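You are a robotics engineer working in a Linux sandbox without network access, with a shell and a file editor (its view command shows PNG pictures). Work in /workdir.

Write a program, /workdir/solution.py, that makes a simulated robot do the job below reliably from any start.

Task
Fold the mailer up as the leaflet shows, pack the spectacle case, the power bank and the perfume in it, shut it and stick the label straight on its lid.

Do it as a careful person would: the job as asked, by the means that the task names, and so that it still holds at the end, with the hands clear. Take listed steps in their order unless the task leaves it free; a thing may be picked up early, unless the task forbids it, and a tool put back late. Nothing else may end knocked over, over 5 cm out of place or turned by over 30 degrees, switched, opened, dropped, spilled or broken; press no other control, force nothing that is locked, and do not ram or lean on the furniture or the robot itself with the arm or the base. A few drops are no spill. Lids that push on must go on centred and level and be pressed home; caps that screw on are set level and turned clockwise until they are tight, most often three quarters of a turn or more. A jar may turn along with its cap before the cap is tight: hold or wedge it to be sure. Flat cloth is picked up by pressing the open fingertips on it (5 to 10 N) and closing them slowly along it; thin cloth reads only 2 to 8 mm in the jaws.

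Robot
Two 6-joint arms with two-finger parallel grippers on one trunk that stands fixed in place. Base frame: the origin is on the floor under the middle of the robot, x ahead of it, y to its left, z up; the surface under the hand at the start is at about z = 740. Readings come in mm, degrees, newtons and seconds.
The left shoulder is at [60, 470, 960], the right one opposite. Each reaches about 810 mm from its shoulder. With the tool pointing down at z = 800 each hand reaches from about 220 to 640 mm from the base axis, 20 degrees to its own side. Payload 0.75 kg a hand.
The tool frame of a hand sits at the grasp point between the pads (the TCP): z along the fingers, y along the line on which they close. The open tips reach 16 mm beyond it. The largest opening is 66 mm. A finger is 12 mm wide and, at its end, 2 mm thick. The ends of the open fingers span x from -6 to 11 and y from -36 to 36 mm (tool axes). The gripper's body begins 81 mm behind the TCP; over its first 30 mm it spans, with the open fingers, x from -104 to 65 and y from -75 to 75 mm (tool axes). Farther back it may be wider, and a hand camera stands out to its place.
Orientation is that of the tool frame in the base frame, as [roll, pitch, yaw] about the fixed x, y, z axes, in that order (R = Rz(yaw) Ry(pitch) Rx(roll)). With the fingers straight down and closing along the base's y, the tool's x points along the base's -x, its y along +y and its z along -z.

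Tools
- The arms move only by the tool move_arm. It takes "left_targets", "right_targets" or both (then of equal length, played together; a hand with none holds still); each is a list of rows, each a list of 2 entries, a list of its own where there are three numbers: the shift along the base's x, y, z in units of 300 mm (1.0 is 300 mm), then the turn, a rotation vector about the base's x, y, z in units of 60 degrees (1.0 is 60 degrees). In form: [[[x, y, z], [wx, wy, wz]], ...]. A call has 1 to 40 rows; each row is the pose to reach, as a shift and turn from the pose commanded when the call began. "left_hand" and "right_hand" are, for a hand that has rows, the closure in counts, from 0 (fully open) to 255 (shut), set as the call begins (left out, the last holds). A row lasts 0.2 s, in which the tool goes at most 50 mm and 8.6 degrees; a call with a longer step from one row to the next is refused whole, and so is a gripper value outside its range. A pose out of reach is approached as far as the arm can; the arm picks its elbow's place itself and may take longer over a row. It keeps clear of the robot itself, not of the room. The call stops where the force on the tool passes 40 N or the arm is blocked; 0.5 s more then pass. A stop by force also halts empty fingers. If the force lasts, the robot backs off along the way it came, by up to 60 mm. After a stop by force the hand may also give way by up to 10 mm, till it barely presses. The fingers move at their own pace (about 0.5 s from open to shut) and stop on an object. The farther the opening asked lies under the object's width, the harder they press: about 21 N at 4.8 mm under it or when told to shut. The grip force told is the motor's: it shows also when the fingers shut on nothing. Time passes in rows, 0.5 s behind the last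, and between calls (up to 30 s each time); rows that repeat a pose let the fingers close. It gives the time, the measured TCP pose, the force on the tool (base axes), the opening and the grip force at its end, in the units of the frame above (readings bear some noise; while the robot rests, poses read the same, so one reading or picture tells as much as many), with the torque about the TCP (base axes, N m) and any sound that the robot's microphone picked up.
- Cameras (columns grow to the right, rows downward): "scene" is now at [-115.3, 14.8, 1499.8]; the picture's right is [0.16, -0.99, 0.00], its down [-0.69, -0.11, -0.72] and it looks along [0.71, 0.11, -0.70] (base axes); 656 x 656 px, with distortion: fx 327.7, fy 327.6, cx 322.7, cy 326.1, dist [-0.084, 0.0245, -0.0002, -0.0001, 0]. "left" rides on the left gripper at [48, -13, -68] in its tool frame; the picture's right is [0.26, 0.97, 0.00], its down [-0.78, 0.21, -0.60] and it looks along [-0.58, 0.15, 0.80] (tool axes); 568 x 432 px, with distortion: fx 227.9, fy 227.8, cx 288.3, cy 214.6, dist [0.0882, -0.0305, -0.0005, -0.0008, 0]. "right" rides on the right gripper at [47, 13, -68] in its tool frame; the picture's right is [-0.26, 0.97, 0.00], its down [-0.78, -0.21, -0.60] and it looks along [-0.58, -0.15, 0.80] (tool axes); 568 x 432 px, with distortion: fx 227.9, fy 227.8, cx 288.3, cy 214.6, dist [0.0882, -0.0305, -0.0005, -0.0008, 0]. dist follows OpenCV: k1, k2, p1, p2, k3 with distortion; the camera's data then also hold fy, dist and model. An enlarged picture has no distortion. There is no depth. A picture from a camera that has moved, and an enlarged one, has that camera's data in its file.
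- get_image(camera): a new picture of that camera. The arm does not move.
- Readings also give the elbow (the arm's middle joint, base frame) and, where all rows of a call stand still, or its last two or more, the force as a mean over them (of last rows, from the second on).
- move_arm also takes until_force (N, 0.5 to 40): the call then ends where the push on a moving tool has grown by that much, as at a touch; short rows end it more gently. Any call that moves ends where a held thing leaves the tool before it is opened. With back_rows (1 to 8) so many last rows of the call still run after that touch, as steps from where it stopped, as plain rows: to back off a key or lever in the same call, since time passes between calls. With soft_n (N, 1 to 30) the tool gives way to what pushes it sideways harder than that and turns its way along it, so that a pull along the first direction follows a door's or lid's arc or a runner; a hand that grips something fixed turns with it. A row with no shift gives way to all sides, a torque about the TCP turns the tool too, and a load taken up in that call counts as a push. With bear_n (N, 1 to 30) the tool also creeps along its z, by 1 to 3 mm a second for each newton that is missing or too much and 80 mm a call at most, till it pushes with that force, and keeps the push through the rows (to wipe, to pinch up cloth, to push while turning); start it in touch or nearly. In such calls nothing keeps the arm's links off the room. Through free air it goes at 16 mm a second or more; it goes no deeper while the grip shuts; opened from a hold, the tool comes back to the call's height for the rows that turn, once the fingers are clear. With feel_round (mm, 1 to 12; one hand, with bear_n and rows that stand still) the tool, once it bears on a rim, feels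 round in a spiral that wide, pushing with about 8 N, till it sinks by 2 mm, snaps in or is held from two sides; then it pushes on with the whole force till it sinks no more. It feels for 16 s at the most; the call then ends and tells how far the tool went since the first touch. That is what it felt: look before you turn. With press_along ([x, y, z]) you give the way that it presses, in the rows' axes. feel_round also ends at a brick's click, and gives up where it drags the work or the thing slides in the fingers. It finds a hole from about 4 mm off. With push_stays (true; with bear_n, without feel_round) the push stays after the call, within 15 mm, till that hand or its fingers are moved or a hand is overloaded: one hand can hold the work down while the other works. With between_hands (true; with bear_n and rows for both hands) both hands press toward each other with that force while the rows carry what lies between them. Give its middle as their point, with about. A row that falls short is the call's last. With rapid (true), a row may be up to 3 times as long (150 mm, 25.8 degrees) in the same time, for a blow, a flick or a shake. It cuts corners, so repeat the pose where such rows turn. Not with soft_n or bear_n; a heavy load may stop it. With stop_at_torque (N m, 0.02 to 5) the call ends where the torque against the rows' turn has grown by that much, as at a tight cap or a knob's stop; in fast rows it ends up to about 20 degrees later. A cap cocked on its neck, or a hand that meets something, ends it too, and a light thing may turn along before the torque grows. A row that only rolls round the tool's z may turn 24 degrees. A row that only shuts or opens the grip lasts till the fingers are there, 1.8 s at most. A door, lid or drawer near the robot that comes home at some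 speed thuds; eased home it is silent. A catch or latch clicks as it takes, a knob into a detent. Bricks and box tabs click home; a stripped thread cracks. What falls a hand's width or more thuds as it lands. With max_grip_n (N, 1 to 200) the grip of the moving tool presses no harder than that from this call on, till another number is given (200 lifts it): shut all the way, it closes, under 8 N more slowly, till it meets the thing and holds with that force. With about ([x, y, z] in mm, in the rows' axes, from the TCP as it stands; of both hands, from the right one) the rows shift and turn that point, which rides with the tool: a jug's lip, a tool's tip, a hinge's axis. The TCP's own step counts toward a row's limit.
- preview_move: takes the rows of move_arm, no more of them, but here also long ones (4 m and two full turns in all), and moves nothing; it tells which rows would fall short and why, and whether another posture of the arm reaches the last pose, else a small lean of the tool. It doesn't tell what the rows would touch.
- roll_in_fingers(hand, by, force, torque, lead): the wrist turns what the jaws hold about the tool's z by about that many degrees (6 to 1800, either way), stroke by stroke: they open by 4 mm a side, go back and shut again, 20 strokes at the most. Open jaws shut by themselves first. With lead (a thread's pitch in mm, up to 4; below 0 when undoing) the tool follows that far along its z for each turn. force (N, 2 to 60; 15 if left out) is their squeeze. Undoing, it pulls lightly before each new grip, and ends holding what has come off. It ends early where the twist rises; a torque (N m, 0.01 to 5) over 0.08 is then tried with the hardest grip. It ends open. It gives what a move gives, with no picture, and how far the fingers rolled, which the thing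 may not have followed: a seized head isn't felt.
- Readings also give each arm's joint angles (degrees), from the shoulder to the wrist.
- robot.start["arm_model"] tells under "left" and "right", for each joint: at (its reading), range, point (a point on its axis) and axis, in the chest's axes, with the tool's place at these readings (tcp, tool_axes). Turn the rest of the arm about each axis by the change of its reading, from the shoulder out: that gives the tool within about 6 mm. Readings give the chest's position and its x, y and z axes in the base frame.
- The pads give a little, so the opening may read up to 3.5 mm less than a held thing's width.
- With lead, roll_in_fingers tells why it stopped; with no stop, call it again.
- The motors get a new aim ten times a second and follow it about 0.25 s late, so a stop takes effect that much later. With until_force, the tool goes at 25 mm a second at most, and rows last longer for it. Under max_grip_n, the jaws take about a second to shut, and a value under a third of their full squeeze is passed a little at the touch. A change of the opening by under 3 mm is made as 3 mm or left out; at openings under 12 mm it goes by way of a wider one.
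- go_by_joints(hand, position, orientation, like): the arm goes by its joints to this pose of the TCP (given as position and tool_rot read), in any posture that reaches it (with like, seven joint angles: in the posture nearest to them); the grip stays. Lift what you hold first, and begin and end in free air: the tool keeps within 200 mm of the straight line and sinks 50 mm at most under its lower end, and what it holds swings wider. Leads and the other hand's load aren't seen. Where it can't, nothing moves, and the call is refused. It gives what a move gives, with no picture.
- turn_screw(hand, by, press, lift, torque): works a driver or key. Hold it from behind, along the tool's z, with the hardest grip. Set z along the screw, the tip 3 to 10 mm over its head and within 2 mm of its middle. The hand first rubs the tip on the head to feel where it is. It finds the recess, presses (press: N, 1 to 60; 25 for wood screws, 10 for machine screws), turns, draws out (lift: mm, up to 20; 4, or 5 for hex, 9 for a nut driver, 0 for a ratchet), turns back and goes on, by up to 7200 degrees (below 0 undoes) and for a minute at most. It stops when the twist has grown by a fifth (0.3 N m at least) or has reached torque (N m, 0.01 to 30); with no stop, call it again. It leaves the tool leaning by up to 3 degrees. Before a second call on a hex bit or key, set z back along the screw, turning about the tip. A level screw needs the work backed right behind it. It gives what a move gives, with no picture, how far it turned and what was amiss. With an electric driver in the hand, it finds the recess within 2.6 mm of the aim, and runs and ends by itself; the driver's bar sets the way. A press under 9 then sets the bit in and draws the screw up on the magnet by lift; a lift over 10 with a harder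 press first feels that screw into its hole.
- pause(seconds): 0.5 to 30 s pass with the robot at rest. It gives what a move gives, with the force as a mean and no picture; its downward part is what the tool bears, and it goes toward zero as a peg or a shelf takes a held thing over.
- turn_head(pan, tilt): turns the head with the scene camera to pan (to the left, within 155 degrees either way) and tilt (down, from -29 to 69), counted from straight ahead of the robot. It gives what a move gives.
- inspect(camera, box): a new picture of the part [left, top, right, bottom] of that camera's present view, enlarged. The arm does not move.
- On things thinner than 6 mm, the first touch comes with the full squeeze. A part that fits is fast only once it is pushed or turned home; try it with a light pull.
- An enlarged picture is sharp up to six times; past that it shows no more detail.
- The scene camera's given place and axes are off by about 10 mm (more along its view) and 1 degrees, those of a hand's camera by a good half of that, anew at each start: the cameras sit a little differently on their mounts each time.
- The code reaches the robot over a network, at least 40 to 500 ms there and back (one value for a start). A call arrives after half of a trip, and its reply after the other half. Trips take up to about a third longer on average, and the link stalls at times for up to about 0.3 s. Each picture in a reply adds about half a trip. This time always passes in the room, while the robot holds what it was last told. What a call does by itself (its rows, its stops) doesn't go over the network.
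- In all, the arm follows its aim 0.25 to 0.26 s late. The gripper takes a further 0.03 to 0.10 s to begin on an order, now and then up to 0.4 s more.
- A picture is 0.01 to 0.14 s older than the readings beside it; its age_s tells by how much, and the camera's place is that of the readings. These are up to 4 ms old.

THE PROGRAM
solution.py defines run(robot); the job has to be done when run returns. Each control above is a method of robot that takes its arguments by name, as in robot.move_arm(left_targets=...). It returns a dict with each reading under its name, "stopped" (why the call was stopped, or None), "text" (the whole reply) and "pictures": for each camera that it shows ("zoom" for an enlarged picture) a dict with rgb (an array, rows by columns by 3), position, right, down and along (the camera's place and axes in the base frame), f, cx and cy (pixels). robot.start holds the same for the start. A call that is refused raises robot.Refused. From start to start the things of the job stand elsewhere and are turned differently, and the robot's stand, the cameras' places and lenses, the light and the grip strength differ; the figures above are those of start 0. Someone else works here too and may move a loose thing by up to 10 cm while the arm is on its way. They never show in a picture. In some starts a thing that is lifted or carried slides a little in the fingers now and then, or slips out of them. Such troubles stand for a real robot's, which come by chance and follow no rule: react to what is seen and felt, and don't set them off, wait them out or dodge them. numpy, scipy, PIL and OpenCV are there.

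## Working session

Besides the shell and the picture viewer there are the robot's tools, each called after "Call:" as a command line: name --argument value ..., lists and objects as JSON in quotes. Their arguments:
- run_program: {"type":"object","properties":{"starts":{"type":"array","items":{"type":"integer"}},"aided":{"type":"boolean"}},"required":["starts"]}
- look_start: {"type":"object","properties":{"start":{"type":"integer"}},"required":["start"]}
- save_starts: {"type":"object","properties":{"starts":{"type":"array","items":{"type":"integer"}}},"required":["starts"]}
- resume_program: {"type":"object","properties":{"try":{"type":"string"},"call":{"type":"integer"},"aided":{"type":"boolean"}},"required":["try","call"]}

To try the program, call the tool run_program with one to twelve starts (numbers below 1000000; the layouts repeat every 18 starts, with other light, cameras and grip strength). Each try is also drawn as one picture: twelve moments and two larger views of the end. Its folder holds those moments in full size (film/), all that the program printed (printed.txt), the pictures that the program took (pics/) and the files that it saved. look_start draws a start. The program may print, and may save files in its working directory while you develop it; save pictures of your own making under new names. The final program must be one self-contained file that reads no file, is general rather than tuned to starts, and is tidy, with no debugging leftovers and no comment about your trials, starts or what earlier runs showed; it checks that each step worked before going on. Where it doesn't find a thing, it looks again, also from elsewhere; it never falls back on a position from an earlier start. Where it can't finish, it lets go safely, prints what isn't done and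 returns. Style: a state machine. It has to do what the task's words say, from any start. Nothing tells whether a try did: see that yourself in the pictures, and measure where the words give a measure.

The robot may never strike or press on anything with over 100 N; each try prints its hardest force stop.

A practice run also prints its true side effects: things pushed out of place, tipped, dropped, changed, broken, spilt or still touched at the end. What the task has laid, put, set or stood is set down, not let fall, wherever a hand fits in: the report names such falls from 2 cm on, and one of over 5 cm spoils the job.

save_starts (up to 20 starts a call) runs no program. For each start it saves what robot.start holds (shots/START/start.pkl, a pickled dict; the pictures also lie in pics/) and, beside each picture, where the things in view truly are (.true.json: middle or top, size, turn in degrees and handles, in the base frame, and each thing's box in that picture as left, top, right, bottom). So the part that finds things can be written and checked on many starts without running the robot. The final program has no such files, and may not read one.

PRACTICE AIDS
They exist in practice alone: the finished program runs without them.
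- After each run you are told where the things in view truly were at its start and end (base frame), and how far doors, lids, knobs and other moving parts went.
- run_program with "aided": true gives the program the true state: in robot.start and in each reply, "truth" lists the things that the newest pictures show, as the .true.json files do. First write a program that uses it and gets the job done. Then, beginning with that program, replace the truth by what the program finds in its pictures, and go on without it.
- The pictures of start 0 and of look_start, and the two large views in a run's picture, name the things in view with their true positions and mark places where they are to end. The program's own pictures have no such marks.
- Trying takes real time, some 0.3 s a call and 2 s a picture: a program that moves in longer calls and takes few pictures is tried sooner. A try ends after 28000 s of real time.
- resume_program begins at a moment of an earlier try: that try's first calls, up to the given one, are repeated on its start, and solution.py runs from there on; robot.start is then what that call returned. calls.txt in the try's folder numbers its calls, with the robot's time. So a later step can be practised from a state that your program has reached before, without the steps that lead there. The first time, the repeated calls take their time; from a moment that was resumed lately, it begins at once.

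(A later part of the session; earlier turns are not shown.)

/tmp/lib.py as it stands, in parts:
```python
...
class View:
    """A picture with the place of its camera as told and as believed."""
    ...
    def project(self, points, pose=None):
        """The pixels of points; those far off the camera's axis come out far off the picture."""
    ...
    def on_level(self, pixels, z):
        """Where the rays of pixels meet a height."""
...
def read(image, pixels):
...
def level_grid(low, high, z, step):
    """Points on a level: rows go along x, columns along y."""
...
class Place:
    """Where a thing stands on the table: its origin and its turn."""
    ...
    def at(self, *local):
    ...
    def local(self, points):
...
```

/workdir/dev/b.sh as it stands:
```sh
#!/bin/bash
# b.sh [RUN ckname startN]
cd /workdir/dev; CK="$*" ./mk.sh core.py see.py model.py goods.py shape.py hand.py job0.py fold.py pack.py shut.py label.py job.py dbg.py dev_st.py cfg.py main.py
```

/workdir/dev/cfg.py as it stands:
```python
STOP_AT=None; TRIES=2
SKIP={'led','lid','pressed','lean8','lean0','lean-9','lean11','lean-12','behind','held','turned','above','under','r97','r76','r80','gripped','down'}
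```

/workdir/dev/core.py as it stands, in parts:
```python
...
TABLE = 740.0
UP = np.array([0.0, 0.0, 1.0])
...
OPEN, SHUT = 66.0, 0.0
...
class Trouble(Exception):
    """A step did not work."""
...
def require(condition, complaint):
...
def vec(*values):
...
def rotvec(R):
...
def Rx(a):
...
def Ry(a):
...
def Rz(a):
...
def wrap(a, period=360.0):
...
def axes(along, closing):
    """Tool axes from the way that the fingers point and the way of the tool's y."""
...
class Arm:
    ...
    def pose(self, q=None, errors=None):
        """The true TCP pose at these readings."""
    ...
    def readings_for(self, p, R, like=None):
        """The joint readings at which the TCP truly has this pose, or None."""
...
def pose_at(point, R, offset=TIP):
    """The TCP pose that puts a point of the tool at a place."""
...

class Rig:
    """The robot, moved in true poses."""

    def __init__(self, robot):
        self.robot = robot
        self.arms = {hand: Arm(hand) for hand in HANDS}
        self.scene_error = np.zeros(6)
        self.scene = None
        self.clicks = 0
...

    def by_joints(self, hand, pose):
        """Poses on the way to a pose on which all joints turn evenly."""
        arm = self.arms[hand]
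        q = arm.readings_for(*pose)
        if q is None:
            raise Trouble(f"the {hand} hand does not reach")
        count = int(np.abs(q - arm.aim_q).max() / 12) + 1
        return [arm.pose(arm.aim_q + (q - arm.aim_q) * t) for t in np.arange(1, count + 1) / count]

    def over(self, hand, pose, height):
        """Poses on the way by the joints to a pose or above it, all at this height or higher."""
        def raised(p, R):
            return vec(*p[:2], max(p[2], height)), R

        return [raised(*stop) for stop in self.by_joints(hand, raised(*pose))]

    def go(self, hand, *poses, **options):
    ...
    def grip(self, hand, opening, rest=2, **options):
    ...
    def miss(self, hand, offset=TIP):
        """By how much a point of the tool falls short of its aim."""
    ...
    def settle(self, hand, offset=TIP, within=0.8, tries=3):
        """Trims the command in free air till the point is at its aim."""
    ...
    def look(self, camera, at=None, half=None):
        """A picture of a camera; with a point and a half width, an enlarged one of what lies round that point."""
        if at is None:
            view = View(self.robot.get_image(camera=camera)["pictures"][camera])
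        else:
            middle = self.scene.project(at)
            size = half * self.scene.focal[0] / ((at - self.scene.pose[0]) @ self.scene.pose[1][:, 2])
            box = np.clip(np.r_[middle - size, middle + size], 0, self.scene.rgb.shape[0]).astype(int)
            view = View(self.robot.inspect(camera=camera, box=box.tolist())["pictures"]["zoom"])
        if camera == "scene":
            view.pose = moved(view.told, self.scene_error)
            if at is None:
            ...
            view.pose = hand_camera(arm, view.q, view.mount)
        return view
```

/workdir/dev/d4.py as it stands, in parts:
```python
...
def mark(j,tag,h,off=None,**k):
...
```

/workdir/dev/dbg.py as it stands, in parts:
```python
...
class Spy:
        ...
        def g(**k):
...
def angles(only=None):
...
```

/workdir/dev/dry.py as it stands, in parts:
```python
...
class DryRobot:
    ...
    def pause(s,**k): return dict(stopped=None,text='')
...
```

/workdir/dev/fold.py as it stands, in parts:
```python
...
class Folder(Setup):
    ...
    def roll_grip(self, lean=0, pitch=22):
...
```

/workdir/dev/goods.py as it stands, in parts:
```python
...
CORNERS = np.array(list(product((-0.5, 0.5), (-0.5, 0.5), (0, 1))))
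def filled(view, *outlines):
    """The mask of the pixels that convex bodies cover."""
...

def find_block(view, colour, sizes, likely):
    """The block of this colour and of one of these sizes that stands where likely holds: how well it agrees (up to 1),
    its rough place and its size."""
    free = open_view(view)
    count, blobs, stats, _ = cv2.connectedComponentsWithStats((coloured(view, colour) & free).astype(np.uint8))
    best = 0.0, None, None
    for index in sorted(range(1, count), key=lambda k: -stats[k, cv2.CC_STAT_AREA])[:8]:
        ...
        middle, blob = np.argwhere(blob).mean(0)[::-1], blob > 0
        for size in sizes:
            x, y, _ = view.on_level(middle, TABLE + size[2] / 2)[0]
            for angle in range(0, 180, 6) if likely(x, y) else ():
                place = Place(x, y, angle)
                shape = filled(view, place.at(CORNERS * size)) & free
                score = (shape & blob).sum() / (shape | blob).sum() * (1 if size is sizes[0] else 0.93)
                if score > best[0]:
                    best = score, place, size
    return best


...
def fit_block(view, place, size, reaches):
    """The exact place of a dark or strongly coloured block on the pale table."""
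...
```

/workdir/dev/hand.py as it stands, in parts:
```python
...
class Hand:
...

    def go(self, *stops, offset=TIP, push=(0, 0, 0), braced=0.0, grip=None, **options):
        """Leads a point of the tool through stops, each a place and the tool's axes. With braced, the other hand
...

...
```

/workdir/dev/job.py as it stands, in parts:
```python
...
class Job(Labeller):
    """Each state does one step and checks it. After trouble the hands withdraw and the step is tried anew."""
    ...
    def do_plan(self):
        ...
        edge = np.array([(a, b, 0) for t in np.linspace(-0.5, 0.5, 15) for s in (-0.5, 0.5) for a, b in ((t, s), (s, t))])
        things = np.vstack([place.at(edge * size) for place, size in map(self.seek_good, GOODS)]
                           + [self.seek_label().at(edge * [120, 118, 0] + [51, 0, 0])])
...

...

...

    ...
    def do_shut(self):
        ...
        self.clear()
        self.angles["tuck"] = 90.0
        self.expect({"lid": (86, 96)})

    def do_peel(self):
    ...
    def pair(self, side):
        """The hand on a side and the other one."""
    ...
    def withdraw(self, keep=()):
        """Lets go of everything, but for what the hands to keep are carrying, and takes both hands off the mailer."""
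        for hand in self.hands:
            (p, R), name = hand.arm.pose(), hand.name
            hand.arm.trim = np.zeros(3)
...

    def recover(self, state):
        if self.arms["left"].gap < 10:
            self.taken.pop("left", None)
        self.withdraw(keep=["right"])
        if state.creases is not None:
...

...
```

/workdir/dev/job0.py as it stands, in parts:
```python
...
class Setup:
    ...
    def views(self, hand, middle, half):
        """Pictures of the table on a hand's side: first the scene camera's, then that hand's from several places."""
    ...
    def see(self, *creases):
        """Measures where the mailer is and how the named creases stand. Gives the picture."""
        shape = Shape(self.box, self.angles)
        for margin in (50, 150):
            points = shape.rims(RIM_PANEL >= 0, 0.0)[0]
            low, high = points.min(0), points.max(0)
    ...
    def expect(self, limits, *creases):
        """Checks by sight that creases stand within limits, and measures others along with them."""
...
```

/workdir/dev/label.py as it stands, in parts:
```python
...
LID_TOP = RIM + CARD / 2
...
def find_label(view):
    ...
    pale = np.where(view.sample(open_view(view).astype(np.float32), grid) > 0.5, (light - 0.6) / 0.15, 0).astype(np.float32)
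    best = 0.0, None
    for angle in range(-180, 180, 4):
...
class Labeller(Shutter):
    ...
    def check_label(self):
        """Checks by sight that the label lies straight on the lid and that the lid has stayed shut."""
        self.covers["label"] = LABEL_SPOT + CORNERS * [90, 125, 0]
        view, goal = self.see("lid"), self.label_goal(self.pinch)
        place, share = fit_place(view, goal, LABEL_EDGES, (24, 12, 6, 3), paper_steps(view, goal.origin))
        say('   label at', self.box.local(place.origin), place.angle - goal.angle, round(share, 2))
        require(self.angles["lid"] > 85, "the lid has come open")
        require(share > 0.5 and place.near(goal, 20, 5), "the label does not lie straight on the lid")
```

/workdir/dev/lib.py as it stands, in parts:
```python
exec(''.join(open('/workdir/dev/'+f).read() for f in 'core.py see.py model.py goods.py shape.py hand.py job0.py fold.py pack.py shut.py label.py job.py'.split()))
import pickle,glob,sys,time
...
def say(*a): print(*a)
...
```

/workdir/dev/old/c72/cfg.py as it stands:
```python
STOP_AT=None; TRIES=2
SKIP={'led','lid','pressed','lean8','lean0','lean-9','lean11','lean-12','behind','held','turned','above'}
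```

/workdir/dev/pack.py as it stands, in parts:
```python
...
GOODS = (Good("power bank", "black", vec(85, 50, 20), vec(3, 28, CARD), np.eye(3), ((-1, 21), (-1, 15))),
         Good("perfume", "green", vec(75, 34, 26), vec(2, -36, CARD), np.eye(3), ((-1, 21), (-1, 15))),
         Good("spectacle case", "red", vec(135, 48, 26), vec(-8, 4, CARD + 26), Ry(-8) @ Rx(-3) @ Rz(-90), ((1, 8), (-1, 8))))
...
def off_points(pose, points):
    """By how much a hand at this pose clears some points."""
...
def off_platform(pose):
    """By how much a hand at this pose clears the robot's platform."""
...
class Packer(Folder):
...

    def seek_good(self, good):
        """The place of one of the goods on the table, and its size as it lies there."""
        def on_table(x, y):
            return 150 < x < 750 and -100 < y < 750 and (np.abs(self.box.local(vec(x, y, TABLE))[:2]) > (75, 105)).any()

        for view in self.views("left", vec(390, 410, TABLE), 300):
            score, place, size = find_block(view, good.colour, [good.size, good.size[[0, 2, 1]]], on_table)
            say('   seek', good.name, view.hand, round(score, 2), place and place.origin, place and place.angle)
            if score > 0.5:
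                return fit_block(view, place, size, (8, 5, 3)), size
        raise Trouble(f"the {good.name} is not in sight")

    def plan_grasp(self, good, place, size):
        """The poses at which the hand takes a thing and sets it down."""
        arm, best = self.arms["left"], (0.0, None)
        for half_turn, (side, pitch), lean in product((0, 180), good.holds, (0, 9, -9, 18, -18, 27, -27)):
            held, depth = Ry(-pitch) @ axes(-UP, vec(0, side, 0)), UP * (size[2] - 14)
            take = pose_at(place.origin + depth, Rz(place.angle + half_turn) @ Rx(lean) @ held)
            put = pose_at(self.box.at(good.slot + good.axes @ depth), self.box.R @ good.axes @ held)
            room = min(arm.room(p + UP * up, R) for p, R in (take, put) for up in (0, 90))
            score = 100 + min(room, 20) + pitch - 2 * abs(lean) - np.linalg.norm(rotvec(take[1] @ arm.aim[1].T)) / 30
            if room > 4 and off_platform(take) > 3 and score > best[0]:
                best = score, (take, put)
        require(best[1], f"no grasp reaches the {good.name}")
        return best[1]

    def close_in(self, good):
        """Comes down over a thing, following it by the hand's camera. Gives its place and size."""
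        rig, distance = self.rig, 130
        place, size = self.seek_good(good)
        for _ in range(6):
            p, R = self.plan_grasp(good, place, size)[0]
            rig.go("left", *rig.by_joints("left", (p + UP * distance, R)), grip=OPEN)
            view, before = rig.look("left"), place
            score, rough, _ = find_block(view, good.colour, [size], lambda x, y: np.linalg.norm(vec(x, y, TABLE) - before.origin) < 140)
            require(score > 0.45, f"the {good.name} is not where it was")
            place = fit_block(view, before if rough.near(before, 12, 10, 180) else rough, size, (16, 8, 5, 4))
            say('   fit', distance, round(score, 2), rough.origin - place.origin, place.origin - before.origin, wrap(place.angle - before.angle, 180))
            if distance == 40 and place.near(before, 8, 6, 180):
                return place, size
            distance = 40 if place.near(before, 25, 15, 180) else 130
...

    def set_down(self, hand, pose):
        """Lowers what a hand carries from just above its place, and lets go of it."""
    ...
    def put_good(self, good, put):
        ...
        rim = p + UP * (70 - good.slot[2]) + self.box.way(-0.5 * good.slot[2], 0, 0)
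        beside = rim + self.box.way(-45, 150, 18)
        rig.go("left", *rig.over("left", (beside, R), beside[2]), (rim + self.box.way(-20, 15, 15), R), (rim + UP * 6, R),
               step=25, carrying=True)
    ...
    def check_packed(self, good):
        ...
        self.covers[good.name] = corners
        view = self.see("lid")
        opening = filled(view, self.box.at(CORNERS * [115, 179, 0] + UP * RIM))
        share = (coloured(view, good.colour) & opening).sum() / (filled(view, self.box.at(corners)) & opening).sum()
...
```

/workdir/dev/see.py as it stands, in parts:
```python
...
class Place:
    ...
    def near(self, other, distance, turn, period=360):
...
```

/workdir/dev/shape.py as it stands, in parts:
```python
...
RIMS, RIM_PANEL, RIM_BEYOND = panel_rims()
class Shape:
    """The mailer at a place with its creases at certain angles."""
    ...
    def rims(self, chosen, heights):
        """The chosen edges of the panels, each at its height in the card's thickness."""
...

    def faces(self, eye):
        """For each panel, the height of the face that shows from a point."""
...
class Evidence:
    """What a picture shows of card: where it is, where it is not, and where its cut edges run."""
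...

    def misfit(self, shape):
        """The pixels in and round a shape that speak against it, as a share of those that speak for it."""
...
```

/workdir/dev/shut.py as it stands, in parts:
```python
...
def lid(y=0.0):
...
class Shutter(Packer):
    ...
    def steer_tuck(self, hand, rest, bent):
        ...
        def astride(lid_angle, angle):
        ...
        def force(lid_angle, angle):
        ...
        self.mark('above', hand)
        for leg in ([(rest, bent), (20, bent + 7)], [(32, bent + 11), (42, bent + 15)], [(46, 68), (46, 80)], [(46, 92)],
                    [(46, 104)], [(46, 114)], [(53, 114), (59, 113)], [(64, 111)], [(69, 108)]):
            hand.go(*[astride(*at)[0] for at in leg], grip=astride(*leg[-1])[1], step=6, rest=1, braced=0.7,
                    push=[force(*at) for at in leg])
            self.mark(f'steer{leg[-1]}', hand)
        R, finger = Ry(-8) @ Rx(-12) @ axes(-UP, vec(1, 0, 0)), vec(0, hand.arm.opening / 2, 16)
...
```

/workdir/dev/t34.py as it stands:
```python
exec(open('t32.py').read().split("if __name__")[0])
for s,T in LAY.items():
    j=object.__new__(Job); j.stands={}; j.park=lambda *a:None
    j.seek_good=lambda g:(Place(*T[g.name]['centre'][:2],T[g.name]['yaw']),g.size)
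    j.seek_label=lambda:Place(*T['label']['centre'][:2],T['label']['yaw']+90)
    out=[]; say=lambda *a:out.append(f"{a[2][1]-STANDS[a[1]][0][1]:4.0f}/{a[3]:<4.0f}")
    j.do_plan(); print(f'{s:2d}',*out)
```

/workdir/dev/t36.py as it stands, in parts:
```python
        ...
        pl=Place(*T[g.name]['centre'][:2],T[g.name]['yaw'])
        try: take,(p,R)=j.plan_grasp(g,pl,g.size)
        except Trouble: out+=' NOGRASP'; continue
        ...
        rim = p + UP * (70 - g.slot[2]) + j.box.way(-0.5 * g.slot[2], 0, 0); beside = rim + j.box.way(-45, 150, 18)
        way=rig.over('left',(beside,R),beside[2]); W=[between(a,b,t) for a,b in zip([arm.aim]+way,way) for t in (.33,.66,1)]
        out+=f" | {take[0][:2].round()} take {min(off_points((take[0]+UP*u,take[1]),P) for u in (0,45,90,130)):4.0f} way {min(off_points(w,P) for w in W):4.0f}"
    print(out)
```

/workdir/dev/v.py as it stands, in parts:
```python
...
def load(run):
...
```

```bash
cd /workdir/dev && python3 - <<'EOF'
def sub(f,a,b,n=1):
    s=open(f).read(); assert s.count(a)>=1,(f,a); open(f,'w').write(s.replace(a,b) if n==0 else s.replace(a,b,n))
s=open('pack.py').read()
a=s.index('    def seek_good'); b=s.index('    def set_down')
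s=s[:a]+'''    def seek_good(self, good):
        """The place of one of the goods on the table."""
        def on_table(x, y):
            return 150 < x < 750 and -100 < y < 750 and (np.abs(self.box.local(vec(x, y, TABLE))[:2]) > (75, 105)).any()

        for view in self.views("left", vec(390, 410, TABLE), 300):
            score, place = find_block(view, good.colour, good.size, on_table)
            say('   seek', good.name, view.hand, round(score, 2), place and place.origin, place and place.angle)
            if score > 0.5:
                return fit_block(view, place, good.size, (8, 5, 3))
        raise Trouble(f"the {good.name} is not in sight")

    def off_mailer(self, poses):
        """By how much a hand clears the mailer at these poses."""
        points = Shape(self.box, self.angles).points()
        return min(off_points(pose, points) for pose in poses)

    def plan_grasp(self, good, place):
        """The poses at which the hand takes a thing and sets it down."""
        arm, best = self.arms["left"], (0.0, None)
        for half_turn, (side, pitch), lean in product((0, 180), good.holds, (0, 9, -9, 18, -18, 27, -27)):
            held, depth = Ry(-pitch) @ axes(-UP, vec(0, side, 0)), UP * (good.size[2] - 14)
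            take = pose_at(place.origin + depth, Rz(place.angle + half_turn) @ Rx(lean) @ held)
            put = pose_at(self.box.at(good.slot + good.axes @ depth), self.box.R @ good.axes @ held)
            room = min(arm.room(p + UP * up, R) for p, R in (take, put) for up in (0, 90))
            if room > 4 and off_platform(take) > 3:
                free = self.off_mailer([(take[0] + UP * up, take[1]) for up in (0, 45, 90, 130)])
                score = (100 + min(room, 20) + pitch - 2 * abs(lean) + 3 * min(free - 20, 0)
                         - np.linalg.norm(rotvec(take[1] @ arm.aim[1].T)) / 30)
                best = max(best, (score, (take, put)), key=lambda pair: pair[0])
        require(best[1], f"no grasp reaches the {good.name}")
        return best[1]

    def close_in(self, good):
        """Comes down over a thing, following it by the hand's camera. Gives its place."""
        rig, place, distance = self.rig, self.seek_good(good), 130
        for _ in range(6):
            p, R = self.plan_grasp(good, place)[0]
            rig.go("left", *self.way_round((p + UP * distance, R)), grip=OPEN)
            view, before = rig.look("left"), place
            score, rough = find_block(view, good.colour, good.size, lambda x, y: np.linalg.norm(vec(x, y, TABLE) - before.origin) < 140)
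            require(score > 0.45, f"the {good.name} is not where it was")
            place = fit_block(view, before if rough.near(before, 12, 10, 180) else rough, good.size, (16, 8, 5, 4))
            say('   fit', distance, round(score, 2), rough.origin - place.origin, place.origin - before.origin, wrap(place.angle - before.angle, 180))
            if distance == 40 and place.near(before, 8, 6, 180):
                return place
            distance = 40 if place.near(before, 25, 15, 180) else 130
        raise Trouble(f"the {good.name} does not lie still")

    def way_round(self, pose):
        """Poses on the left hand's way to a pose that keep it off the mailer's lid."""
        rig, arm = self.rig, self.arms["left"]
        start, low, ways = arm.aim, min(arm.aim[0][2], pose[0][2]), []
        for vias in ([], [(vec(310, 310, low + 20), pose[1])], [(start[0] + vec(0, 70, 20), start[1]), (vec(310, 380, low + 20), pose[1])]):
            way = [start]
            with suppress(Trouble):
                for stop in (*vias, pose):
                    way += [raised(step, low) for step in rig.by_joints("left", stop, way[-1])]
                ways.append((min(self.off_mailer(way), 20), way[1:]))
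        require(ways, "the left hand does not reach")
        return max(ways, key=lambda pair: pair[0])[1]

    def take_good(self, good):
        """Takes a thing off the table. Gives the pose at which to set it down."""
        rig, arm = self.rig, self.arms["left"]
        (p, R), put = self.plan_grasp(good, self.close_in(good))
        rig.go("left", *self.way_round((p + UP * 40, R)), (p + UP * 24, R))
        rig.settle("left")
        for height in (10, 5, 0):
            rig.go("left", (p + UP * height, R), step=5)
            say('   down', rig.miss("left"), arm.force)
            require(rig.miss("left")[2] > -2.5 or arm.force[2] < 12, f"a finger came down on the {good.name}")
        rig.grip("left", SHUT, rest=6, max_grip_n=9)
        self.mark('gripped', self.left)
        require(np.abs(arm.gap - good.size[1:]).min() < 5, f"the {good.name} is not between the fingers")
        self.taken["left"] = p, R
        rig.go("left", (p + UP * 90, R), step=15, carrying=True)
        require(np.abs(arm.gap - good.size[1:]).min() < 5, f"the {good.name} has slipped out of the fingers")
        return put

'''+s[b:]
open('pack.py','w').write(s)
sub('pack.py','''        beside = rim + self.box.way(-45, 150, 18)
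        rig.go("left", *rig.over("left", (beside, R), beside[2]), (rim''','''        beside = rim + self.box.way(-50, 170, 18)
        rig.go("left", *self.way_round((beside, R)), (rim''')
sub('pack.py','''        view = self.see("lid")
''','''        view = self.see("lid").view
''')
sub('label.py','''view, goal = self.see("lid"), self''','''view, goal = self.see().view, self''')
sub('label.py','''        require(self.angles["lid"] > 85, "the lid has come open")
''','')
sub('label.py',"lies straight on the lid and that the lid has stayed shut.","lies straight at its place on the shut lid.")
sub('job0.py','''                return view
''','''                return seen
''')
sub('job0.py','Gives the picture.','Gives what the picture shows.')
sub('job0.py','''shape.rims(RIM_PANEL >= 0, 0.0)[0]''','shape.points()')
sub('shape.py','''    def faces(self''','''    def points(self):
        return self.rims(RIM_PANEL >= 0, 0.0)[0]

    def faces(self''')
sub('shape.py','''    def misfit(self''','''    def edge_along(self, lines):
        """How plainly an edge in the card runs along one of these lines of points (up to about 1)."""
        return np.nanmean(read(self.rough, self.view.project(lines)), 1).max()

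    def misfit(self''')
sub('core.py','''    def by_joints(self, hand, pose):
        """Poses on the way to a pose on which all joints turn evenly."""
        arm = self.arms[hand]
        q = arm.readings_for(*pose)
        if q is None:
            raise Trouble(f"the {hand} hand does not reach")
        count = int(np.abs(q - arm.aim_q).max() / 12) + 1
        return [arm.pose(arm.aim_q + (q - arm.aim_q) * t) for t in np.arange(1, count + 1) / count]
''','''    def by_joints(self, hand, pose, start=None):
        """Poses on the way to a pose on which all joints turn evenly."""
        arm = self.arms[hand]
        first, last = arm.aim_q if start is None else arm.readings_for(*start), arm.readings_for(*pose)
        require(first is not None and last is not None, f"the {hand} hand does not reach")
        count = int(np.abs(last - first).max() / 12) + 1
        return [arm.pose(first + (last - first) * t) for t in np.arange(1, count + 1) / count]
''')
sub('core.py','''        def raised(p, R):
            return vec(*p[:2], max(p[2], height)), R

        return [raised(*stop) for stop in self.by_joints(hand, raised(*pose))]
''','''        return [raised(stop, height) for stop in self.by_joints(hand, raised(pose, height))]
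''')
sub('core.py','''class Rig:''','''def raised(pose, height):
    return vec(*pose[0][:2], max(pose[0][2], height)), pose[1]


class Rig:''')
sub('goods.py','''def find_block(view, colour, sizes, likely):
    """The block of this colour and of one of these sizes that stands where likely holds: how well it agrees (up to 1),
    its rough place and its size."""''','''def find_block(view, colour, size, likely):
    """The block of this colour and size that stands where likely holds: how well it agrees (up to 1) and its rough place."""''')
sub('goods.py','best = 0.0, None, None','best = 0.0, None')
sub('goods.py','''        for size in sizes:
            x, y, _ = view.on_level(middle, TABLE + size[2] / 2)[0]
            for angle in range(0, 180, 6) if likely(x, y) else ():
                place = Place(x, y, angle)
                shape = filled(view, place.at(CORNERS * size)) & free
                score = (shape & blob).sum() / (shape | blob).sum() * (1 if size is sizes[0] else 0.93)
                if score > best[0]:
                    best = score, place, size
''','''        x, y, _ = view.on_level(middle, TABLE + size[2] / 2)[0]
        for angle in range(0, 180, 6) if likely(x, y) else ():
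            place = Place(x, y, angle)
            shape = filled(view, place.at(CORNERS * size)) & free
            score = (shape & blob).sum() / (shape | blob).sum()
            if score > best[0]:
                best = score, place
''')
sub('job.py','[place.at(edge * size) for place, size in map(self.seek_good, GOODS)]','[self.seek_good(good).at(edge * good.size) for good in GOODS]')
sub('job.py','''        if self.arms["left"].gap < 10:
            self.taken.pop("left", None)
        self.withdraw''','''        self.withdraw''')
sub('job.py','''        for hand in self.hands:
            (p, R), name''','''        self.rig.take(self.robot.pause(seconds=1.5))
        if self.arms["left"].gap < 12:
            self.taken.pop("left", None)
        for hand in self.hands:
            (p, R), name''')
sub('job.py','''        self.angles["tuck"] = 90.0
        self.expect({"lid": (86, 96)})
''','''        self.angles.update({"lid": 90.0, "tuck": 90.0})
        lines = self.box.at(level_grid((-48, -70), (45, 71), LID_TOP, 2))
        edge = self.see().edge_along(lines)
        say('   lid edge', round(edge, 2))
        require(edge < 0.2, "the lid has sprung open")
''')
sub('t34.py',"j.seek_good=lambda g:(Place(*T[g.name]['centre'][:2],T[g.name]['yaw']),g.size)","j.seek_good=lambda g:Place(*T[g.name]['centre'][:2],T[g.name]['yaw'])")
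sub('t36.py','j.plan_grasp(g,pl,g.size)','j.plan_grasp(g,pl)')
sub('t36.py',"way=rig.over('left',(beside,R),beside[2]);","beside=rim+j.box.way(-50,170,18); way=j.way_round((beside,R)); n=len(way); way+=[(rim+j.box.way(-20,15,15),R)];")
sub('t36.py','for w in W):4.0f}"','for w in W[:3*n]):4.0f} {min(off_points(w,P) for w in W):3.0f} n{n:<2} pl{min(map(off_platform,W)):3.0f} r{min(arm.room(*w) for w in W):3.0f}"')
sub('t36.py','{take[0][:2].round()} take','take')
EOF
python3 t36.py; cat > t37.py <<'EOF'
exec(open('lib.py').read())
for a in sys.argv[1:]:
    r,i=a.split(':'); l=load(r.replace('_','_start'))[int(i)]; v=View(l['pic']); E=Evidence(v); P=Place(*l['shape'][0])
    lines=P.at(level_grid((-64,-70),(65,71),LID_TOP,2)); print(a,(np.nanmean(read(E.rough,v.project(lines)),1)*10).round().astype(int))
EOF
python3 t37.py 072_0:103 072_0:105 072_0:93
```

```text
 0 | take  230 way   25  25 n23 pl 52 r 16 | take  250 way   48  26 n15 pl 58 r 26 | take  241 way   46  23 n12 pl 59 r 27
 1 | take   97 way   30  25 n12 pl 52 r 25 | take  223 way   27  26 n9  pl 58 r 29 | take  122 way   52  23 n6  pl 59 r 27
 2 | take   78 way   30  25 n19 pl 52 r 27 | take  193 way   48  26 n13 pl 58 r 26 | take  126 way   52  23 n7  pl 58 r 27
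 3 | take  161 way   26  25 n9  pl 52 r 27 | take  111 way   31  26 n10 pl 58 r 29 | take  130 way   52  23 n4  pl 46 r 27
 4 | take   77 way   27  25 n12 pl 52 r 25 | take   95 way   48  26 n12 pl 58 r 26 | take  120 way   52  23 n13 pl 40 r 27
 5 | take  108 way   40  25 n17 pl 52 r 27 | take   78 way   44  26 n6  pl 45 r 29 | take  236 way   52  23 n19 pl 59 r 27
 6 | take  169 way   30  25 n5  pl 52 r 27 | take  118 way   48  26 n15 pl 58 r 26 | take  185 way   42  23 n5  pl 59 r 27
 7 | take   32 way   31  25 n7  pl 52 r 25 | take  156 way   48  26 n19 pl 58 r 26 | take  118 way   48  23 n9  pl 59 r 27
 8 | take   42 way   27  25 n6  pl 52 r 25 | take   39 way   27  26 n14 pl 58 r 26 | take  167 way   50  23 n4  pl 59 r 27
 9 | take   80 way   40  25 n16 pl 52 r 25 | take  125 way   27  26 n13 pl 58 r 29 | take  147 way   52  23 n14 pl 40 r 26
10 | take  138 way   20  20 n14 pl 52 r 27 | take   52 way   25  25 n6  pl 58 r 29 | take  184 way   52  23 n15 pl 40 r 26
11 | take  156 way   47  25 n6  pl 52 r 27 | take   96 way   35  26 n11 pl 58 r 26 | take   75 way   52  23 n15 pl 59 r 27
12 | take   89 way   46  25 n18 pl 52 r 26 | take   68 way   43  26 n16 pl 58 r 26 | take  149 way   52  23 n5  pl 44 r 25
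13 | take   52 way   28  25 n13 pl 52 r 25 | take  115 way   48  26 n17 pl 58 r 26 | take   78 way   52  23 n13 pl 59 r 27
14 | take   98 way   45  25 n18 pl 52 r 26 | take  172 way   48  26 n18 pl 58 r 26 | take  109 way   52  23 n11 pl 47 r 27
15 | take   39 way   50  25 n12 pl 52 r 20 | take  215 way   48  26 n11 pl 58 r 26 | take  159 way   52  23 n15 pl 59 r 27
16 | take  219 way   46  25 n9  pl 52 r 27 | take  155 way   48  26 n16 pl 58 r 26 | take   95 way   52  23 n14 pl 56 r 27
17 | take   83 way   24  24 n14 pl 52 r 27 | take  177 way   17  17 n8  pl 58 r 29 | take  126 way   52  23 n16 pl 40 r 27
072_0:103 [ 3  9  9  3 -1 -2 -3 -3 -3 -3 -3 -3 -3 -3 -3 -3 -3 -3 -3 -3 -3 -3 -3 -3 -3 -3 -3 -3 -3 -3 -3 -3 -3 -3 -3 -3 -3 -3 -3 -3 -3 -3 -3 -3 -3 -3 -3 -3 -3 -3 -3 -3 -3 -3 -3 -3 -3 -3 -2  0  0  0  0  0  0]
072_0:105 [ 3  9  9  3 -1 -2 -3 -3 -3 -3 -3 -3 -3 -3 -3 -3 -3 -3 -3 -3 -3 -3 -3 -3 -3 -3 -3 -3 -3 -3 -3 -3 -3 -3 -3 -3 -3 -3 -3 -3 -3 -3 -3 -3 -3 -3 -3 -3 -3 -3 -3 -3 -3 -3 -3 -3 -3 -3 -2  0  0  0  0  0  0]
072_0:93 [ 6  5  5  4  4  4  5  6  5  3  2  0 -1 -1 -1 -1 -2 -2 -2 -2 -2 -2 -2 -2 -2 -2 -2 -1  0  0  0  0  0  0  0  1  0  0  0 -1 -1 -1 -1 -1 -1 -1 -1 -1 -1 -1 -1 -1 -2 -2 -2 -2 -2 -2 -1 -1  0 -1 -1 -2 -2]
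```

```bash
cd /workdir/dev && python3 - <<'EOF'
def sub(f,a,b,n=1):
    s=open(f).read(); assert s.count(a)>=1,(f,a); open(f,'w').write(s.replace(a,b) if n==0 else s.replace(a,b,n))
sub('job.py','edge < 0.2','edge < 0.1')
sub('hand.py','''    def go(self, *stops''','''    def miss(self):
        return self.mirror * (self.rig.miss(self.name) @ self.job.box.R)

    def go(self, *stops''')
sub('shut.py','''        for leg in ([(rest, bent), (20, bent + 7)], [(32, bent + 11), (42, bent + 15)], [(46, 68), (46, 80)], [(46, 92)],
                    [(46, 104)], [(46, 114)], [(53, 114), (59, 113)], [(64, 111)], [(69, 108)]):
            hand.go(*[astride(*at)[0] for at in leg], grip=astride(*leg[-1])[1], step=6, rest=1, braced=0.7,
                    push=[force(*at) for at in leg])
''','''        more = np.zeros(3)
        for leg in ([(0, bent), (20, bent + 7)], [(32, bent + 11), (42, bent + 15)], [(46, 80)], [(46, 92)], [(46, 104)],
                    [(47, 113)], [(53, 113)], [(59, 112)], [(64, 110)], [(68, 108)], [(68, 108)]):
            leg = [(max(rest, lid_angle), angle) for lid_angle, angle in leg]
            hand.go(*[astride(*at)[0] for at in leg], grip=astride(*leg[-1])[1], step=6, rest=1, braced=0.7,
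                    push=[force(*at) + more for at in leg])
            more = np.clip(more + 0.3 * hand.miss(), -6, 6)
            say('   miss', hand.miss(), more)
''')
sub('shut.py',"self.mark(f'steer{leg[-1]}', hand)","self.mark(f'steer{tuple(map(round, leg[-1]))}', hand)")
EOF
cp cfg.py cfg0.py; cat >> cfg.py <<'EOF'
SKIP|={'r112','r84','r72','r61','roll','drawn','pinched'}
def latch(self, hand, heard):
    for lean,force,grip in ((8,0,200),(0,0,200),(-9,0,200),(0,0,200),(0,14,200),(0,27,200),(0,0,200),(0,0,12),(0,14,12),(0,22,12),(0,0,200)):
        hand.go(self.roll_grip(lean), rest=3, turn=3, push=-force*UP, max_grip_n=grip)
        self.mark(f'L{lean},{force},{grip}', hand)
        if self.rig.clicks >= heard + 2: break
    raise SystemExit
Job.latch=latch
EOF
grep "## checkpoint\|## 1[12]" ../runs/072_start5/out.txt | tail -6 | cut -c1-60; ./b.sh 072 12 start5
```

```text
## checkpoint 10 212 330.4
## checkpoint 11 220 347.0
## 11 raise the left flap 347.0 bw=33? fw=90 lbe=83 lfe=87 l
## checkpoint 12 240 377.9
## 12 roll the left wall 377.9 bw=34? fw=90 lbe=83 lfe=87 li
## checkpoint 13 292 450.9
resume 072_start5 call 240
```

```bash
cd /workdir/dev && ls && cat cfg.py && cat cfg0.py && cat b.sh && wc -l core.py see.py model.py goods.py shape.py hand.py job0.py fold.py pack.py shut.py label.py job.py
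```

```text
b.sh
cal.pkl
cfg.py
cfg0.py
core.py
d1.py
d2.py
d3.py
d4.py
dbg.py
dev_st.py
dry.py
e1.py
e10.py
e11.py
e12.py
e13.py
e14.py
e15.py
e16.py
e17.py
e18.py
e19.py
e2.py
e20.py
e21.py
e22.py
e23.py
e24.py
e25.py
e26.py
e27.py
e28.py
e29.py
e3.py
e30.py
e31.py
e32.py
e33.py
e4.py
e5.py
e6.py
e7.py
e8.py
e9.py
f.sh
fold.py
fold_v1.py
goods.py
hand.py
job.py
job0.py
label.py
lib.py
lib0.py
main.py
mk.sh
model.py
model_v1.py
more.txt
o.sh
old
opt.py
ov.py
pack.py
s.sh
see.py
shape.py
shut.py
shut_v1.py
shut_v2.py
t1.py
t10.py
t11.py
t12.py
t13.py
t14.py
t15.py
t16.py
t17.py
t18.py
t19.py
t2.py
t20.py
t21.py
t22.py
t23.py
t24.py
t25.py
t26.py
t27.py
t28.py
t29.py
t3.py
t30.py
t31.py
t32.py
t33.py
t34.py
t35.py
t36.py
t37.py
t4.py
t5.py
t6.py
t7.py
t8.py
t9.py
v.py
vis0.py
w.sh
STOP_AT=None; TRIES=2
SKIP={'led','lid','pressed','lean8','lean0','lean-9','lean11','lean-12','behind','held','turned','above','under','r97','r76','r80','gripped','down'}
SKIP|={'r112','r84','r72','r61','roll','drawn','pinched'}
def latch(self, hand, heard):
    for lean,force,grip in ((8,0,200),(0,0,200),(-9,0,200),(0,0,200),(0,14,200),(0,27,200),(0,0,200),(0,0,12),(0,14,12),(0,22,12),(0,0,200)):
        hand.go(self.roll_grip(lean), rest=3, turn=3, push=-force*UP, max_grip_n=grip)
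        self.mark(f'L{lean},{force},{grip}', hand)
        if self.rig.clicks >= heard + 2: break
    raise SystemExit
Job.latch=latch
STOP_AT=None; TRIES=2
SKIP={'led','lid','pressed','lean8','lean0','lean-9','lean11','lean-12','behind','held','turned','above','under','r97','r76','r80','gripped','down'}
#!/bin/bash
# b.sh [RUN ckname startN]
cd /workdir/dev; CK="$*" ./mk.sh core.py see.py model.py goods.py shape.py hand.py job0.py fold.py pack.py shut.py label.py job.py dbg.py dev_st.py cfg.py main.py
   392 core.py
   238 see.py
    31 model.py
    89 goods.py
   169 shape.py
    57 hand.py
   104 job0.py
   366 fold.py
   152 pack.py
   100 shut.py
   211 label.py
   262 job.py
  2171 total
```

Call:
resume_program --try "072_start5" --call 240 --aided true

```text
start 5: the program ran to its end; ended at 441 s after 44 calls; force stops 0; side effects: lp box is still touched; lp box right back ear is still touched; lp box right side is still touched; lp box left side is still touched; lp box left inner is still touched; picture: runs/073_start5/film.png
truly, at the start (base frame, mm): mailer middle [298.0, 5.0, 741.0], turned -68.0 degrees; spectacle case middle [339.0, 521.0, 753.0], turned 92.0 degrees; mailer inside top [302.0, 6.0, 743.0], turned -68.0 degrees; power bank middle [429.0, 335.0, 750.0], turned 102.0 degrees; perfume middle [271.0, 335.0, 753.0], turned -89.0 degrees; label middle [349.0, -355.0, 815.0], turned -51.0 degrees; mailer right outer wall middle [346.0, -116.0, 741.0], turned to -0.0 degrees (shut 90.0, open 0.0); mailer back wall middle [383.0, 38.0, 741.0], turned to -0.0 degrees (shut 90.0, open 0.0); mailer right back ear middle [426.0, -75.0, 741.0], turned to 0.0 degrees (shut 90.0, open 0.0); mailer right wall top middle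 [359.0, -148.0, 741.0], turned to 0.0 degrees (shut 90.0, open 0.0); mailer front wall middle [214.0, -28.0, 741.0], turned to 0.0 degrees (shut 90.0, open 0.0); mailer right front ear middle [260.0, -141.0, 741.0], turned to -0.0 degrees (shut 90.0, open 0.0); mailer right inner wall middle [372.0, -180.0, 741.0], turned to 0.0 degrees (shut 90.0, open 0.0); mailer right lid wing middle [506.0, -31.0, 741.0], turned to 0.0 degrees (shut 90.0, open 0.0); mailer lid middle [465.0, 71.0, 741.0], turned to -0.0 degrees (shut 90.0, open 0.0); mailer left back ear middle [336.0, 151.0, 741.0], turned to 0.0 degrees (shut 90.0, open 0.0)
truly, at the end (base frame, mm): mailer middle [389.0, 12.0, 742.0], turned -107.0 degrees; spectacle case middle [339.0, 521.0, 753.0], turned 92.0 degrees; mailer inside top [393.0, 10.0, 743.0], turned -107.0 degrees; power bank middle [429.0, 335.0, 750.0], turned 102.0 degrees; perfume middle [271.0, 335.0, 753.0], turned -89.0 degrees; label middle [349.0, -355.0, 815.0], turned -51.0 degrees; mailer left outer wall middle [418.0, 105.0, 774.0], turned to 89.8 degrees (shut 90.0, open 0.0); mailer left inner wall middle [416.0, 99.0, 776.0], turned to 102.8 degrees (shut 90.0, open 0.0); mailer right back ear middle [394.0, -90.0, 774.0], turned to 89.3 degrees (shut 90.0, open 0.0); mailer left wall top middle [417.0, 102.0, 806.0], turned to 77.5 degrees (shut 90.0, open 0.0); mailer right outer wall middle [350.0, -113.0, 742.0], turned to 0.5 degrees (shut 90.0, open 0.0); mailer left back ear middle [451.0, 92.0, 774.0], turned to 89.5 degrees (shut 90.0, open 0.0); mailer right wall top middle [340.0, -146.0, 742.0], turned to 0.2 degrees (shut 90.0, open 0.0); mailer front wall middle [332.0, 29.0, 773.0], turned to 89.4 degrees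 (shut 90.0, open 0.0); mailer back wall middle [448.0, -7.0, 773.0], turned to 85.3 degrees (shut 90.0, open 0.0); mailer right inner wall middle [330.0, -179.0, 742.0], turned to -0.0 degrees (shut 90.0, open 0.0)
truly, parts that move: mailer right outer wall turns from 90 (shut) to 0 (open) degrees: -0 at the start, -0 to 1.3 on the way, 0.5 at the end; mailer back wall turns from 90 (shut) to 0 (open) degrees: -0 at the start, -0 to 100.1 on the way, 85.3 at the end; mailer right back ear turns from 90 (shut) to 0 (open) degrees: 0 at the start, -3.3 to 159.1 on the way, 89.3 at the end; mailer right wall top turns from 90 (shut) to 0 (open) degrees: 0 at the start, 0 to 0.3 on the way, 0.2 at the end; mailer front wall turns from 90 (shut) to 0 (open) degrees: 0 at the start, 0 to 161.5 on the way, 89.4 at the end; mailer right front ear turns from 90 (shut) to 0 (open) degrees: -0 at the start, -78.9 to 160.8 on the way, 87.8 at the end; mailer right inner wall turns from 90 (shut) to 0 (open) degrees: 0 at the start, 0 to 0 on the way, -0 at the end; mailer right lid wing turns from 90 (shut) to 0 (open) degrees: 0 at the start, 0 to 0.1 on the way, 0.1 at the end
```

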